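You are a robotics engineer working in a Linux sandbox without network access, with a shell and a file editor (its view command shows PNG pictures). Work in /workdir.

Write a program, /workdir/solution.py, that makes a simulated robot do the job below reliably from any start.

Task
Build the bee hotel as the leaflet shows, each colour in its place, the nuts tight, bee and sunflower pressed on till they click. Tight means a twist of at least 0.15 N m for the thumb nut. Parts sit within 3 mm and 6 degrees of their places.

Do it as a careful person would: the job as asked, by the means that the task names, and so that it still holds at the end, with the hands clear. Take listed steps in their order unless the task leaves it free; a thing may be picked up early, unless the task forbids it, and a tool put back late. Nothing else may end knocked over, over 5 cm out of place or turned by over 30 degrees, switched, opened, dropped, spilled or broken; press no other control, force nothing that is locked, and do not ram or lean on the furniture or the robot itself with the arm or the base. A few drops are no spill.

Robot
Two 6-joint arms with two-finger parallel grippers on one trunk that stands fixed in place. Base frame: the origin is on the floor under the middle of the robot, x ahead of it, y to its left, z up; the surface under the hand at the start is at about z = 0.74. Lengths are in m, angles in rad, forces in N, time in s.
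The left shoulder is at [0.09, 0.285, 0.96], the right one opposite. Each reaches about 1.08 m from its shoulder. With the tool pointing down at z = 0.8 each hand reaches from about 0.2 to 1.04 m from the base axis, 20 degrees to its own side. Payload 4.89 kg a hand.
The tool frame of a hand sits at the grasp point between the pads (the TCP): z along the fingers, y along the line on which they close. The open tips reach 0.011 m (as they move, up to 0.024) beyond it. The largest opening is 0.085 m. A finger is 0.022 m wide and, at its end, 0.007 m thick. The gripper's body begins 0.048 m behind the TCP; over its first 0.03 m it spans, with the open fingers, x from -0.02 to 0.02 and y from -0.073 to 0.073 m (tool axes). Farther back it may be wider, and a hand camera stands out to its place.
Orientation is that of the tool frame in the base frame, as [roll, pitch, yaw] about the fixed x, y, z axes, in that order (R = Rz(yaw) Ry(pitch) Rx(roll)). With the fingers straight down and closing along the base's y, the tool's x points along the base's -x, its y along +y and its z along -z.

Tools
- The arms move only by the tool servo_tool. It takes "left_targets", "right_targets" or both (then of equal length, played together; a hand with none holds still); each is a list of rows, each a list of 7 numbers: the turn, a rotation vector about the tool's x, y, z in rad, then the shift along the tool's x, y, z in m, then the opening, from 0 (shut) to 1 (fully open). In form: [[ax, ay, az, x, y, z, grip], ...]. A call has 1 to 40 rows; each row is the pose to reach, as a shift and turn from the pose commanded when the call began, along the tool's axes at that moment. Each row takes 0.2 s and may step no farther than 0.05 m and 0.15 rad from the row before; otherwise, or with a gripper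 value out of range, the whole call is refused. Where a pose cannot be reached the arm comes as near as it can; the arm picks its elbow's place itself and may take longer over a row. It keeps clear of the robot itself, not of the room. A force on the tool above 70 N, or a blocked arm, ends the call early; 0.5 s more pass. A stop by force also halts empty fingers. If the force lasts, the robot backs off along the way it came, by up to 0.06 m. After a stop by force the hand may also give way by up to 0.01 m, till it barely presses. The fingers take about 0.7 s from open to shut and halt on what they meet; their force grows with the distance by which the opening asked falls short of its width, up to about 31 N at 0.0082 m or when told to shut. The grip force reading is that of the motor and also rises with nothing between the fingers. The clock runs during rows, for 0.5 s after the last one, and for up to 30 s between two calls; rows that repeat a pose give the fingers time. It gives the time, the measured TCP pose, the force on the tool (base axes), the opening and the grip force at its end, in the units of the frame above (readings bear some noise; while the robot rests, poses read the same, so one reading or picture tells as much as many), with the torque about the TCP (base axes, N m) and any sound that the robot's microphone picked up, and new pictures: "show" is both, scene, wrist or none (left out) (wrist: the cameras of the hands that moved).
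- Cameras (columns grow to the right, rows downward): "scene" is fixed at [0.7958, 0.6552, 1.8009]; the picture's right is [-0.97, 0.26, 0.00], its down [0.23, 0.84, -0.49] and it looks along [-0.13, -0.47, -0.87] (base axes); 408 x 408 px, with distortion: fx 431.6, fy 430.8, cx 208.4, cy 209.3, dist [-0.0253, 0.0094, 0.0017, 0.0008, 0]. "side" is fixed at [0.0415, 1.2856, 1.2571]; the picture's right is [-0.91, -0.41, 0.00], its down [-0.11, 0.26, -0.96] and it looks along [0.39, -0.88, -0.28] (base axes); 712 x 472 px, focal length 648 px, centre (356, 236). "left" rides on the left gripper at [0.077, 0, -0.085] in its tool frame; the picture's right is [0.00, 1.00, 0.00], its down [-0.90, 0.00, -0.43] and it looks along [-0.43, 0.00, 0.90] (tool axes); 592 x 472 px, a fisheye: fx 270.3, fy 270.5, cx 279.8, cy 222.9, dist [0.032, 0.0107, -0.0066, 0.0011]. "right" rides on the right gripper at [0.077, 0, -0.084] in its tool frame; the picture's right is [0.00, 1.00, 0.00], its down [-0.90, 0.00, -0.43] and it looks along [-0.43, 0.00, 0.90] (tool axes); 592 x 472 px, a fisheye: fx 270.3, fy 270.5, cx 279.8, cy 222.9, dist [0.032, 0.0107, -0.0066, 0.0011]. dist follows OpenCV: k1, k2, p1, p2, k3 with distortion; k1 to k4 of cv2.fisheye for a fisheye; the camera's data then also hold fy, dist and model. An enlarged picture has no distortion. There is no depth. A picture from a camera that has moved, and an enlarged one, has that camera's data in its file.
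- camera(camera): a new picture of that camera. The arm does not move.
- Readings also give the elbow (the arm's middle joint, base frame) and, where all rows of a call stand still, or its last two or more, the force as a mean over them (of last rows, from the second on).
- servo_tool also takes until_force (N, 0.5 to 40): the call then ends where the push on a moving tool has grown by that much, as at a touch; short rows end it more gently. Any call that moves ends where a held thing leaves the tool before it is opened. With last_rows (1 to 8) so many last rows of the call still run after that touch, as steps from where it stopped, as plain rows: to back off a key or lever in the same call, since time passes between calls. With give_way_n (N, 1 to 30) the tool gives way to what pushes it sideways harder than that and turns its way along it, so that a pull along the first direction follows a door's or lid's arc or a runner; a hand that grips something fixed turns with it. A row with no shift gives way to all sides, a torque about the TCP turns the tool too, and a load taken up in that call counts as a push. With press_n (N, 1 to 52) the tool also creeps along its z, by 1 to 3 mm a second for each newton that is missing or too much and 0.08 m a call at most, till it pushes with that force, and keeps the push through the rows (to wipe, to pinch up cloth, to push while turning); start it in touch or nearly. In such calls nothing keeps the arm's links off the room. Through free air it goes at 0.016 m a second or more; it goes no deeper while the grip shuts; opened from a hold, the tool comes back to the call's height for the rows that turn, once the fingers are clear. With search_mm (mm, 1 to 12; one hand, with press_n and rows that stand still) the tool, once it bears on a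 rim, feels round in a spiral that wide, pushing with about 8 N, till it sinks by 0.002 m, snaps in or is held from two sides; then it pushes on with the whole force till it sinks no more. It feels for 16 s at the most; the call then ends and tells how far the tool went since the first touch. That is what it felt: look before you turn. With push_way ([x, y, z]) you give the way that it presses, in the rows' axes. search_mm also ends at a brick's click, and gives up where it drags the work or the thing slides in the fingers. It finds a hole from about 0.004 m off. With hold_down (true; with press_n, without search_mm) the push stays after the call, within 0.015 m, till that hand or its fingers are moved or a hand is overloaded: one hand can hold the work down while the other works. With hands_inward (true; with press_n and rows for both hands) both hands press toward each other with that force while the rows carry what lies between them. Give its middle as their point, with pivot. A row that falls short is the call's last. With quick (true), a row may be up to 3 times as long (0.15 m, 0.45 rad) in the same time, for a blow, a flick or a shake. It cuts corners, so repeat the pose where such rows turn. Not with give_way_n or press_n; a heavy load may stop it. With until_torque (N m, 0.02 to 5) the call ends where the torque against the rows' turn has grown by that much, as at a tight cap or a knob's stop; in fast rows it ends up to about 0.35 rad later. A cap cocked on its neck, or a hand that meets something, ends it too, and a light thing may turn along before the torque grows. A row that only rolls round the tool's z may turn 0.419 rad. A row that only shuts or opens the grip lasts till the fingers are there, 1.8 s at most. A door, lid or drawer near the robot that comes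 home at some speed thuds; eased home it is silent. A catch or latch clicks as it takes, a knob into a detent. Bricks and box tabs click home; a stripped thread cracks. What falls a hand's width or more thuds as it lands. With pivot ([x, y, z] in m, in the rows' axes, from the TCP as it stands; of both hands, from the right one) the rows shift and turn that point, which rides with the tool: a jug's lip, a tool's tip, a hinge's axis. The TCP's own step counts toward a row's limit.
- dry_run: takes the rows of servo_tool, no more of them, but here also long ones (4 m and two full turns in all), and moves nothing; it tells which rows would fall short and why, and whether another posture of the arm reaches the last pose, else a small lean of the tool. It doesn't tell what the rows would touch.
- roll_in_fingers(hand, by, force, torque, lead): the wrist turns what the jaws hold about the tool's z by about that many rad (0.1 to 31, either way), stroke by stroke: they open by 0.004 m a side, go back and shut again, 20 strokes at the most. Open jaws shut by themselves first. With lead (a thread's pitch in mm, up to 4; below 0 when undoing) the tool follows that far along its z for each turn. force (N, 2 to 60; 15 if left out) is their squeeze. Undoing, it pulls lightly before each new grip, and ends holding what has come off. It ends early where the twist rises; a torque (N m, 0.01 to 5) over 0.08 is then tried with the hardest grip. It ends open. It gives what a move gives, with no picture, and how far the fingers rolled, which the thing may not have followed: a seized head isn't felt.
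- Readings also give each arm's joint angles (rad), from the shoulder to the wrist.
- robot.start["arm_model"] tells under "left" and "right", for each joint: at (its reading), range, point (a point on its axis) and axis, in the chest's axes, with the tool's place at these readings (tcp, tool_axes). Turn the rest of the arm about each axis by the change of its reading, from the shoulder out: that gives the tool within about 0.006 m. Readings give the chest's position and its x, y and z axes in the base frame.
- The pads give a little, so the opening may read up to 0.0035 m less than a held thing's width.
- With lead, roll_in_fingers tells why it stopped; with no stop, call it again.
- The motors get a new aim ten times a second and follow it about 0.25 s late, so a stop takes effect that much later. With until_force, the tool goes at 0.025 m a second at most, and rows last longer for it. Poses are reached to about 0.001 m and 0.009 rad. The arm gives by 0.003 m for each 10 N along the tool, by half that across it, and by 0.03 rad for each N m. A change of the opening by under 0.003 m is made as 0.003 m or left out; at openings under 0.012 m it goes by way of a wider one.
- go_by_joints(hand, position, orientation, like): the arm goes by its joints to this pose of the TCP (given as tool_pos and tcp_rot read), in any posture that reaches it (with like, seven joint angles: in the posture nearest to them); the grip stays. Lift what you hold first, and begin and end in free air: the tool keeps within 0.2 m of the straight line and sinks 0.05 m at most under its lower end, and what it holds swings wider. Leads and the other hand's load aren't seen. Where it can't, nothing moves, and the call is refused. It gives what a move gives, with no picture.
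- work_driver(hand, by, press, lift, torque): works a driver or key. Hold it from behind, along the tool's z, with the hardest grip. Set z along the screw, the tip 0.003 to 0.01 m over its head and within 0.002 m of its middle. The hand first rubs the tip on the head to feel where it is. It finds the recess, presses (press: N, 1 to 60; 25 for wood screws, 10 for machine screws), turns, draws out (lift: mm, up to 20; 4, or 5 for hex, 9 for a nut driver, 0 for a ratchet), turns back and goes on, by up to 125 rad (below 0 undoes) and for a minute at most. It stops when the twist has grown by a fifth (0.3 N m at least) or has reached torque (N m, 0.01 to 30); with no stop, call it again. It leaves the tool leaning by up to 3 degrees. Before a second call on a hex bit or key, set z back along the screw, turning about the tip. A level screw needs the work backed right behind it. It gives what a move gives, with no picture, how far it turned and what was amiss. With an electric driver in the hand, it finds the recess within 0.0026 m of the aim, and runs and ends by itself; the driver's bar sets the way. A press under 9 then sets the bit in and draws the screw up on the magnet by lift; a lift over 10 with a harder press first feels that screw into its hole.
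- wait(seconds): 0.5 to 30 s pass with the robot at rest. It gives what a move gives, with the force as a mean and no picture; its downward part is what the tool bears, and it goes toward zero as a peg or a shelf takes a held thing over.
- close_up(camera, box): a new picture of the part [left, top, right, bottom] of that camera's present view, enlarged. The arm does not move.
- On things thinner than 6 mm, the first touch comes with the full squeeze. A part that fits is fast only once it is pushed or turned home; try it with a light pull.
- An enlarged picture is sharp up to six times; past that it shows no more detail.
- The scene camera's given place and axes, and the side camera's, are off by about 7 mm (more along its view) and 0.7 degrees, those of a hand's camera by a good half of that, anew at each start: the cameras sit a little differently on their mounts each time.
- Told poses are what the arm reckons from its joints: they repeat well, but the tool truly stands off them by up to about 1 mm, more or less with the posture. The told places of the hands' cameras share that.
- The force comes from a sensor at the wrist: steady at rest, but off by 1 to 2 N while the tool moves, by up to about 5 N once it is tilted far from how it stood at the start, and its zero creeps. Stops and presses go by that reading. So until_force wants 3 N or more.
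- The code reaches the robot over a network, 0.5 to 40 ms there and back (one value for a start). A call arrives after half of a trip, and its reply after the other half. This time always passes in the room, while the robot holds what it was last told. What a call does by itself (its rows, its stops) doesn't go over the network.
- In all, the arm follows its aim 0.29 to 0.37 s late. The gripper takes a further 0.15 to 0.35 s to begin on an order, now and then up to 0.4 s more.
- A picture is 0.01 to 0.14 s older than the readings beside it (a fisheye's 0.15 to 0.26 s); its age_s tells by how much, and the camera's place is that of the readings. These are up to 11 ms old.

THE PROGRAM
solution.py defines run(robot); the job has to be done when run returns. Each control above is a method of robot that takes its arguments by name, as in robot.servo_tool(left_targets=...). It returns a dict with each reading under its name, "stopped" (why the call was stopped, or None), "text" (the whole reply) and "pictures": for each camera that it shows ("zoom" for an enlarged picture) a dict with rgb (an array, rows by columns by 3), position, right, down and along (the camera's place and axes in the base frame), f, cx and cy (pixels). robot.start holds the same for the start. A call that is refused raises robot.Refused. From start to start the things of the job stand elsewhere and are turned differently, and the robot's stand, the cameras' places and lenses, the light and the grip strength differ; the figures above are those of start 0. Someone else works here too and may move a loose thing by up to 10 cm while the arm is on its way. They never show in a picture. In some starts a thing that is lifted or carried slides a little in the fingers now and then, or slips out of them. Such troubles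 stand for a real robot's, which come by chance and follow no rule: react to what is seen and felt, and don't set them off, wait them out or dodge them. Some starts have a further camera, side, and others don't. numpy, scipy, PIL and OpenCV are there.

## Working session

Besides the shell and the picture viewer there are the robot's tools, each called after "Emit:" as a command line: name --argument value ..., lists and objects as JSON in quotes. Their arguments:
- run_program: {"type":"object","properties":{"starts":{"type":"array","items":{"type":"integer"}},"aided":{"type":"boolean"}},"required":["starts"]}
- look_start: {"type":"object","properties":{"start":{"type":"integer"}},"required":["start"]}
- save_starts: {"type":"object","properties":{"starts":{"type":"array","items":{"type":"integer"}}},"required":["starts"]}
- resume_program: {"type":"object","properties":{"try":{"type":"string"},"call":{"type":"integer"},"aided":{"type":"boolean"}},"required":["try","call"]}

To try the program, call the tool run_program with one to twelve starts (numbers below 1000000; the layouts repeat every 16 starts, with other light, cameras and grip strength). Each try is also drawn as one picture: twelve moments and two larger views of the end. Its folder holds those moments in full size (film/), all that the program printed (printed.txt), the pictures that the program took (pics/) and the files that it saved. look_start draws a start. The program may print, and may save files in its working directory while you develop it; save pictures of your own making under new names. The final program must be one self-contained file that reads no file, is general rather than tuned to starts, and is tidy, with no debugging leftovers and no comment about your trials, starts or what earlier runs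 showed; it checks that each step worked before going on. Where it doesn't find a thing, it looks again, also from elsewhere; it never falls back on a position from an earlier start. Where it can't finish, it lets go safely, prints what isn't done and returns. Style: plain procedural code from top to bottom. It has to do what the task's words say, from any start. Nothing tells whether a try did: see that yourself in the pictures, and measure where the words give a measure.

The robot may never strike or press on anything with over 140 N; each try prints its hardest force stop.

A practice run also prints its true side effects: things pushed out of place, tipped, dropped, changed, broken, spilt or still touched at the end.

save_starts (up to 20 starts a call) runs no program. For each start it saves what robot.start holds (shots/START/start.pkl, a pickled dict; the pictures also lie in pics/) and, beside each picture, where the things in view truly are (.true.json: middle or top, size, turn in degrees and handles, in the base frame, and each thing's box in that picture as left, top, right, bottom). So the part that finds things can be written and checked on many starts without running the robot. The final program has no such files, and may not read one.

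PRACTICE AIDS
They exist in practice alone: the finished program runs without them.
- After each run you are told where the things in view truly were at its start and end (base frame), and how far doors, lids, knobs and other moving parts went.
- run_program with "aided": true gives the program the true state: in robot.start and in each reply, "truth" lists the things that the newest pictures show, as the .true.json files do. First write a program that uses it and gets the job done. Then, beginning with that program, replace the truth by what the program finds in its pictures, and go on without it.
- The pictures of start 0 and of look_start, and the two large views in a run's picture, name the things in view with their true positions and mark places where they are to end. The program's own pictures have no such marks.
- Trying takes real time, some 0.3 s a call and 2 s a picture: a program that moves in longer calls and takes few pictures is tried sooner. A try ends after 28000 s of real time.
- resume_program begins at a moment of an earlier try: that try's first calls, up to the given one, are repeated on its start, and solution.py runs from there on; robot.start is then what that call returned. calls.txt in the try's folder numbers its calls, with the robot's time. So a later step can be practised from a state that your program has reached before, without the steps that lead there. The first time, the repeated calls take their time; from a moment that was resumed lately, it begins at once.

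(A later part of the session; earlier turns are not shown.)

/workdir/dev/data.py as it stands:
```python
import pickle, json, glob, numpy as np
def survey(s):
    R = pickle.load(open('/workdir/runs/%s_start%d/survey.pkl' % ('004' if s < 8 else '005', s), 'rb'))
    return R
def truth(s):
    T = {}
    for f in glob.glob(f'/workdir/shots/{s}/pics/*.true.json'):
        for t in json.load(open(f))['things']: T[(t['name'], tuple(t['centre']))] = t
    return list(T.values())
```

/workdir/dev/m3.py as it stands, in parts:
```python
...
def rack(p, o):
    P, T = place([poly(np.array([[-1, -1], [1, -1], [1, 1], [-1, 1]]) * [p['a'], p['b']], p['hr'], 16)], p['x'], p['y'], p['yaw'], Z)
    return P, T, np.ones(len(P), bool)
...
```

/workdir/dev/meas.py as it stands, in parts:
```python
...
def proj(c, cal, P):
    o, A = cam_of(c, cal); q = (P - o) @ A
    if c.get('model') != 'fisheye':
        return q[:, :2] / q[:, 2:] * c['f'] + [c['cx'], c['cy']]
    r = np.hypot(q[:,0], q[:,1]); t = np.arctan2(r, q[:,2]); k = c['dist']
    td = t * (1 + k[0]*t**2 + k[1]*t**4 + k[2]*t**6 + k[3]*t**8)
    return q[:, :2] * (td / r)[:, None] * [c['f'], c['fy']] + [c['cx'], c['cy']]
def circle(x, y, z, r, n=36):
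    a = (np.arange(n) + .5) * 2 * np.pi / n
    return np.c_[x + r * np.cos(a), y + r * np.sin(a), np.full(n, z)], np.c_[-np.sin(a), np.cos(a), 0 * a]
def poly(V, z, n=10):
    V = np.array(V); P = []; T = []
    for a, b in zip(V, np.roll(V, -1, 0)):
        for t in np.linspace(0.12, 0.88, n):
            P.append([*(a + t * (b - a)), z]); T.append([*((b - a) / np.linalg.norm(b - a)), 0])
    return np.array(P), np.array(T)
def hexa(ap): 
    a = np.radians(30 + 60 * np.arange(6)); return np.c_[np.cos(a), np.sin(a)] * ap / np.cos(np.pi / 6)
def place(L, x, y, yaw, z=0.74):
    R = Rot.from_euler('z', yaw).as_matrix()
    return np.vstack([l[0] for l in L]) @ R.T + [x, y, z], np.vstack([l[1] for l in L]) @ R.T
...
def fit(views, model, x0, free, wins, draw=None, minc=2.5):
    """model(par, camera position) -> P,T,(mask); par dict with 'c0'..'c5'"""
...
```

View /workdir/pics/s.png

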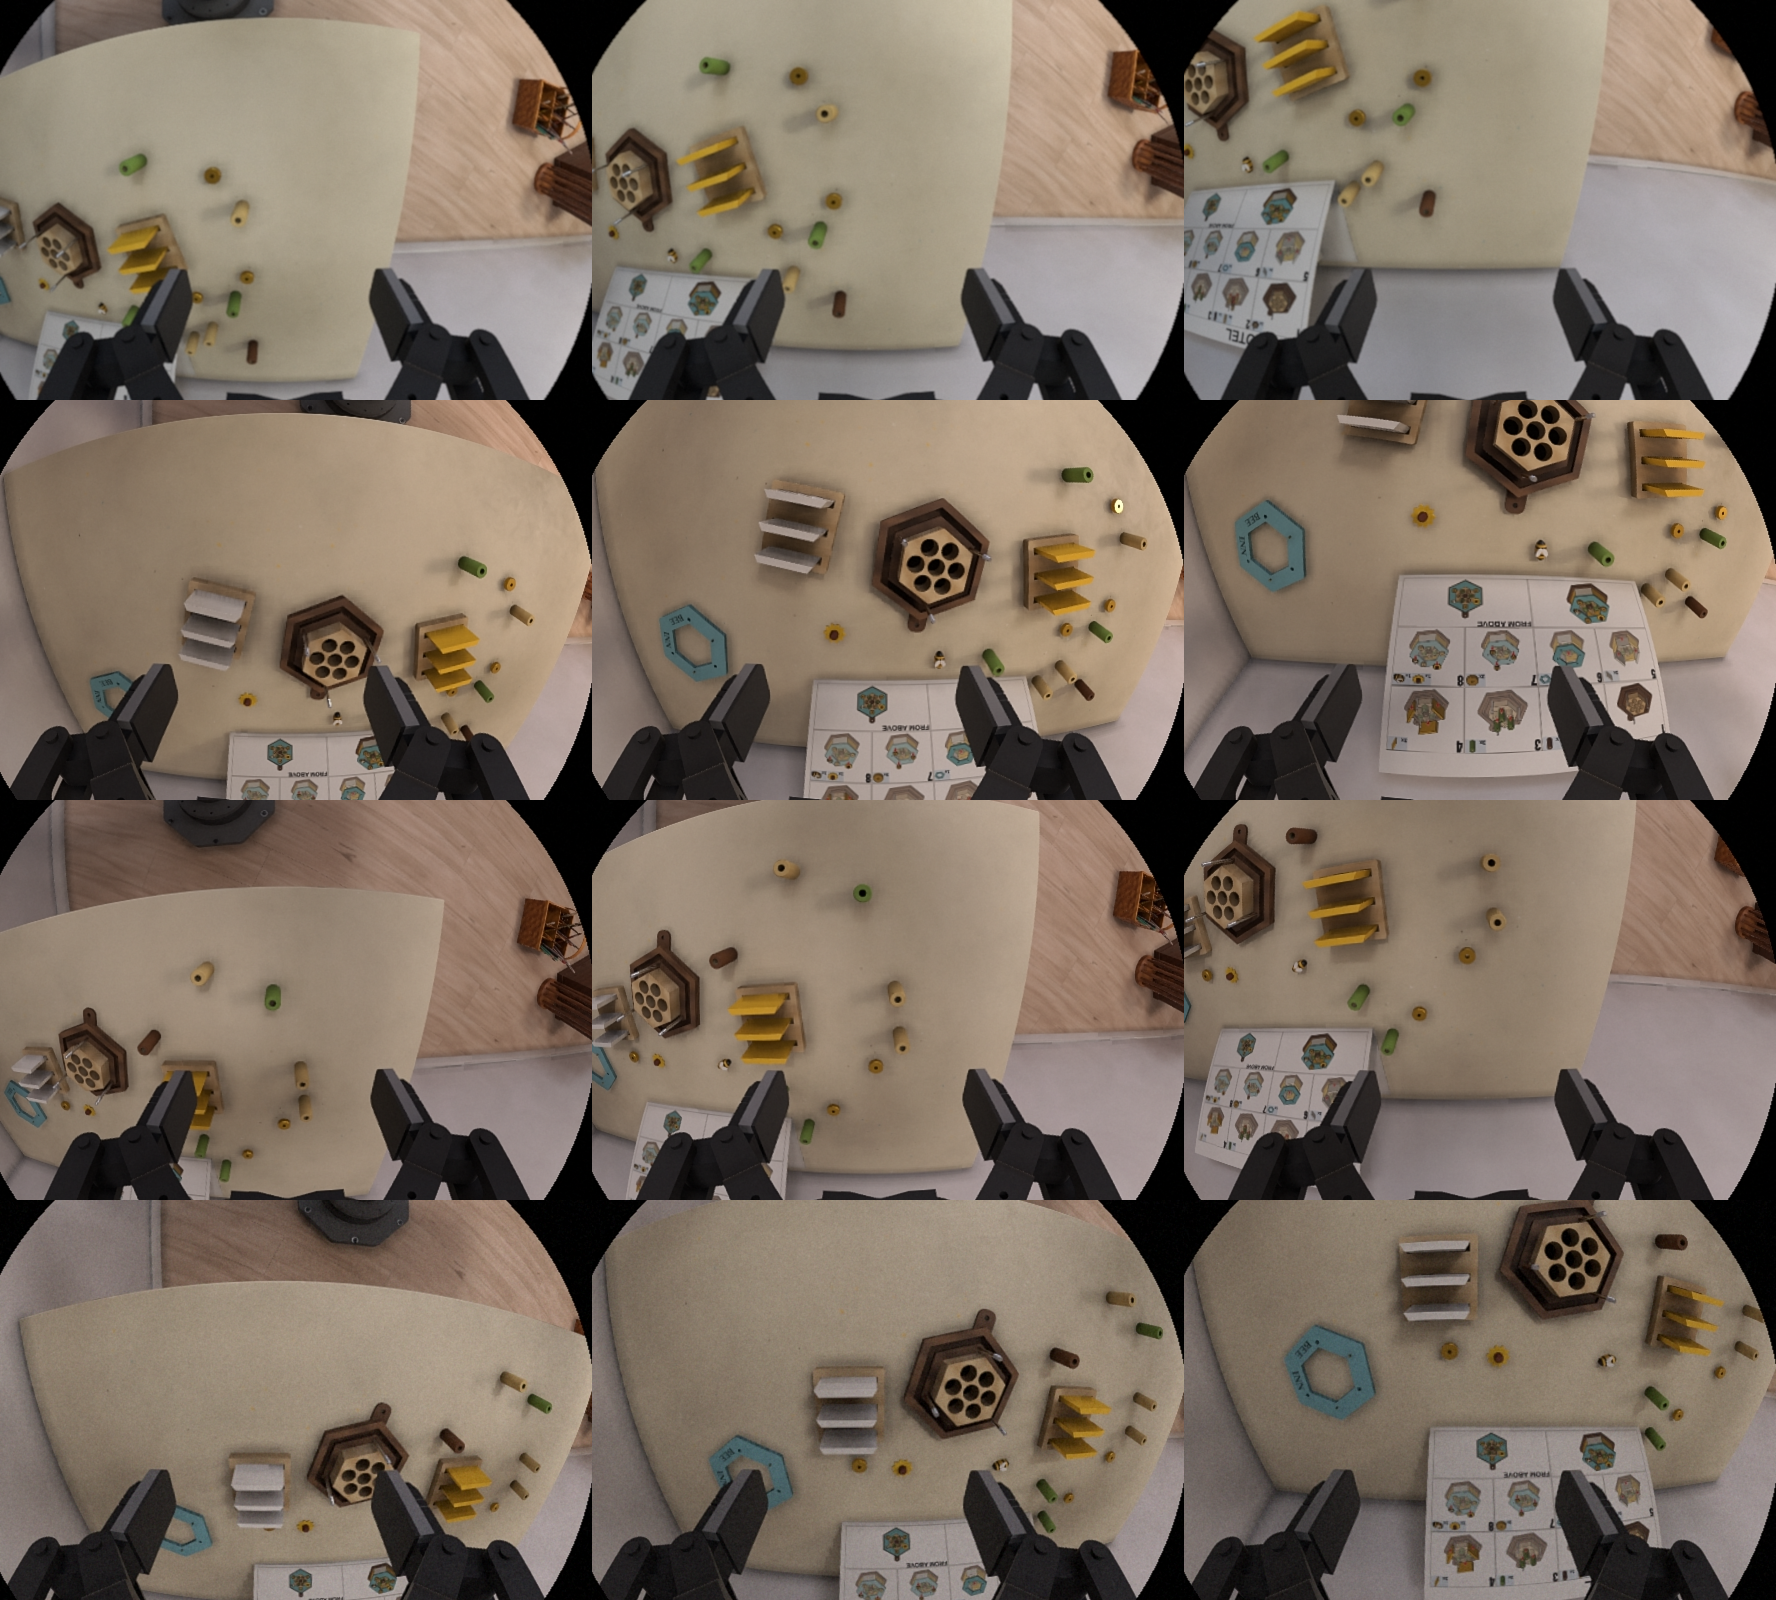

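```bash
cd /workdir/dev; cat > c1.py <<'EOF'
from data import *
from meas import *
np.set_printoptions(precision=2,suppress=True)
par = pickle.load(open('par2.pkl', 'rb')); cal = np.array([par['c%d' % i] for i in range(6)]); Z=0.7389
V=[r['pictures']['right'] for r in survey(0)]+[pickle.load(open('../shots/0/start.pkl','rb'))['pictures']['right']]
def ring(x,y,z,r): return circle(x,y,Z+z,r,16)[0]
def loc(P,x,y,yaw): return np.array(P)@Rot.from_euler('z',yaw).as_matrix().T+[x,y,Z]
S={'green':ring(.452,.12,.055,.008),'beige':ring(.7385,-.0702,.055,.008),'beigeside':loc([[0,0,z] for z in np.linspace(.01,.035,8)],.7385,-.0702,0),'browncane':ring(.801,.171,.055,.008),'nut':ring(.8053,.1095,.014,.008),
'petal':ring(.6495,-.0809,.003,.012),'knob':ring(.6495,-.0809,.013,.003),'teal':ring(.8893,-.4565,.009,.073),'base':loc(poly(hexa(.077),.016)[0],.4905,-.0133,1.728),'block':loc(poly(hexa(.044),.046)[0],.4905,-.0133,1.728),'hole':ring(.4905,-.0133,.046,.005),
'white':loc([[x,k*.042,.074] for x in np.linspace(-.03,.03,7) for k in (-1,0,1)],.6393,-.1848,-1.654),'whiteside':loc([[x,k*.042-.005,.05] for x in np.linspace(-.03,.03,7) for k in (-1,0,1)],.6393,-.1848,-1.654),'rack':loc([[x,y,.018] for y in np.linspace(-.05,.05,7) for x in (.047,)],.6393,-.1848,-1.654),
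'yellow':loc([[x,k*.042,.074] for x in np.linspace(-.03,.03,7) for k in (-1,0,1)],.658,.15,-1.571),'beehead':loc([[.0125,0,.011]],.6716,-.3669,-.8845),'wing':loc([[-.001,.0048,.015],[-.001,-.0048,.015]],.6716,-.3669,-.8845)}
for n,P in S.items():
    L=[]
    for c in V:
        F=np.log(c['rgb'].astype(float)+8); t=np.median(F[20:200,150:450].reshape(-1,3),0) if c is not V[3] else None
        if t is None: continue
        uv=proj(c,cal,P); ok=(uv[:,1]>2)&(uv[:,1]<260)&(uv[:,0]>2)&(uv[:,0]<588)
        if ok.sum()==0: continue
        f=np.stack([map_coordinates(F[...,k],uv[ok].T[::-1],order=1) for k in range(3)],1)-t
        L.append(np.median(np.c_[f[:,1],f[:,0]-f[:,1],f[:,2]-f[:,1]],0))
    print(n,*L)
# top-down mosaics
ims=[]
for s in range(16):
    R=survey(s); g=np.stack(np.meshgrid(np.arange(1.35,0.15,-.004),np.arange(.8,-1.0,-.004),indexing='ij'),-1)
    P=np.c_[g.reshape(-1,2),np.full(g.size//2,.74)]; best=np.full(len(P),9.); out=np.zeros((len(P),3),np.uint8)
    for r in R[:3]:
        for c in r['pictures'].values():
            uv=proj(c,np.zeros(6),P); d=np.linalg.norm(P-c['position'],axis=1)
            ok=(uv[:,1]>0)&(uv[:,1]<262)&(uv[:,0]>0)&(uv[:,0]<591)&(np.hypot(uv[:,0]-280,uv[:,1]-223)<300)&(d<best)
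            out[ok]=c['rgb'][uv[ok,1].astype(int),uv[ok,0].astype(int)]; best[ok]=d[ok]
    im=out.reshape(*g.shape[:2],3); im[12::25,::25]=(0,0,255); im[87,::2]=(0,0,255); im[::2,200]=(0,0,255)
    ims.append(im)
cv2.imwrite('../pics/s.png',np.vstack([np.hstack(ims[i:i+4]) for i in range(0,16,4)])[...,::-1])
EOF
python3 c1.py
```

```text
green [-0.22 -0.17 -0.36] [-3.17 -0.11  0.13] [-0.22 -0.22 -0.42]
beige [ 0.01  0.07 -0.21] [-0.    0.08 -0.22]
beigeside [-0.32  0.11 -0.25] [-0.38  0.12 -0.28] [-0.46  0.15 -0.33] [-0.06  0.06 -0.21]
browncane [-0.83  0.23 -0.13] [-0.88  0.24 -0.14]
nut [-0.24  0.18 -0.7 ] [-0.24  0.2  -0.74]
petal [-0.24  0.15 -0.87] [-0.27  0.17 -0.92] [-0.25  0.17 -0.94] [-0.22  0.16 -0.92]
knob [-0.97  0.38 -0.32] [-1.02  0.37 -0.16] [-0.94  0.38 -0.11] [-1.    0.38 -0.19]
teal [-0.21 -0.38  0.18] [-0.21 -0.37  0.17]
base [-0.77  0.17 -0.08] [-0.71  0.15 -0.04] [-0.77  0.19 -0.07]
block [-0.08  0.08 -0.11] [-0.04  0.07 -0.1 ] [-0.05  0.08 -0.11]
hole [-1.71  0.21 -0.28] [-1.53  0.19 -0.26] [-2.8   0.18 -0.06]
white [ 0.16 -0.04  0.1 ] [ 0.21 -0.04  0.11] [ 0.22 -0.04  0.11] [ 0.17 -0.05  0.12]
whiteside [-0.36 -0.01  0.1 ] [ 0.13 -0.04  0.11] [ 0.22 -0.04  0.11] [-0.41 -0.03  0.12]
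rack [-0.51  0.1  -0.12] [-0.45  0.1  -0.11] [-0.41  0.1  -0.09] [-0.32  0.04  0.01]
yellow [-0.01  0.17 -0.87] [-0.05  0.17 -0.87] [-3.09 -0.1   0.14] [ 0.01  0.16 -0.89]
beehead [-0.66  0.15 -0.34] [-1.12  0.19 -0.53] [-1.35  0.18 -0.35] [-0.51  0.09 -0.17]
wing [ 0.03 -0.03  0.09] [ 0.15 -0.04  0.1 ] [ 0.05 -0.04  0.1 ]
```

View /workdir/pics/s.png

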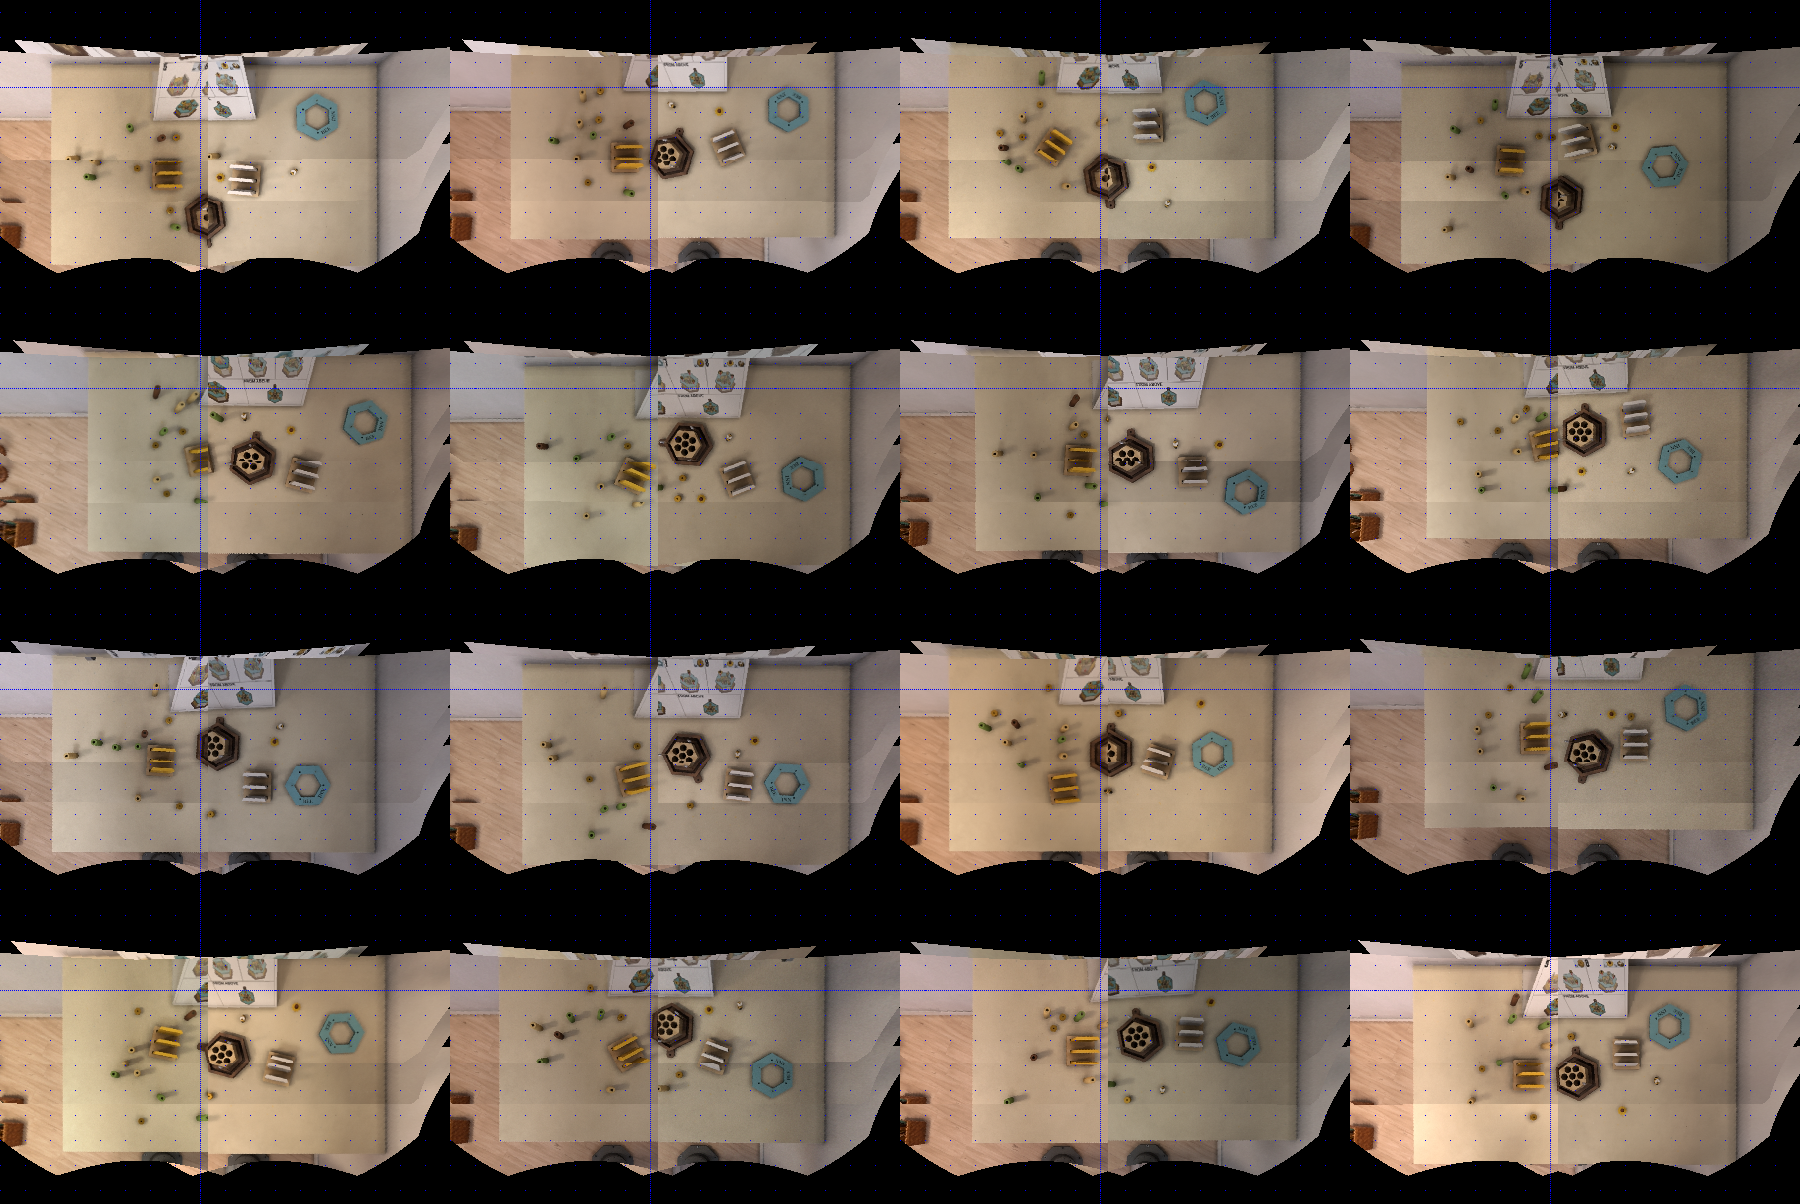

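```bash
cd /workdir
cd dev; cat > m6.py <<'EOF'
from data import *
from meas import *
par = pickle.load(open('par2.pkl', 'rb')); cal = np.array([par['c%d' % i] for i in range(6)]); Z=0.7389
R=survey(0); V=[R[3]['pictures']['right'],R[2]['pictures']['right']]
def leaf(p,o):
    P,T=poly([[0,-p['w']],[p['l'],-p['w']],[p['l'],p['w']],[0,p['w']]],0,25)
    A=Rot.from_euler('y',-p['al']).as_matrix()
    P,T=place([(P@A.T+[0,0,0.002],T@A.T)],p['x'],p['y'],p['yaw'],Z); return P,T,np.ones(len(P),bool)
for al in (0.8,1.0):
    p=fit(V,leaf,dict(par,x=0.87,y=-0.02,yaw=0.,w=0.2,l=0.3,al=al),['x','y','yaw','w','l','al'],[25,18,12,8,4,2],draw='../pics/s.png')
EOF
python3 m6.py; python3 -c "
import cv2; im=cv2.imread('../pics/s.png'); cv2.imwrite('../pics/s.png',im[:,:1184])"
```

```text
median 0.227 188 {'x': 878.17, 'y': -51.57, 'yaw': 17.89, 'w': 170.01, 'l': 302.48, 'al': 1055.3}
  per view [0.22, 0.26]
median 0.234 195 {'x': 877.34, 'y': -9.91, 'yaw': 16.2, 'w': 211.59, 'l': 302.77, 'al': 1050.63}
  per view [0.19, 0.33]
```

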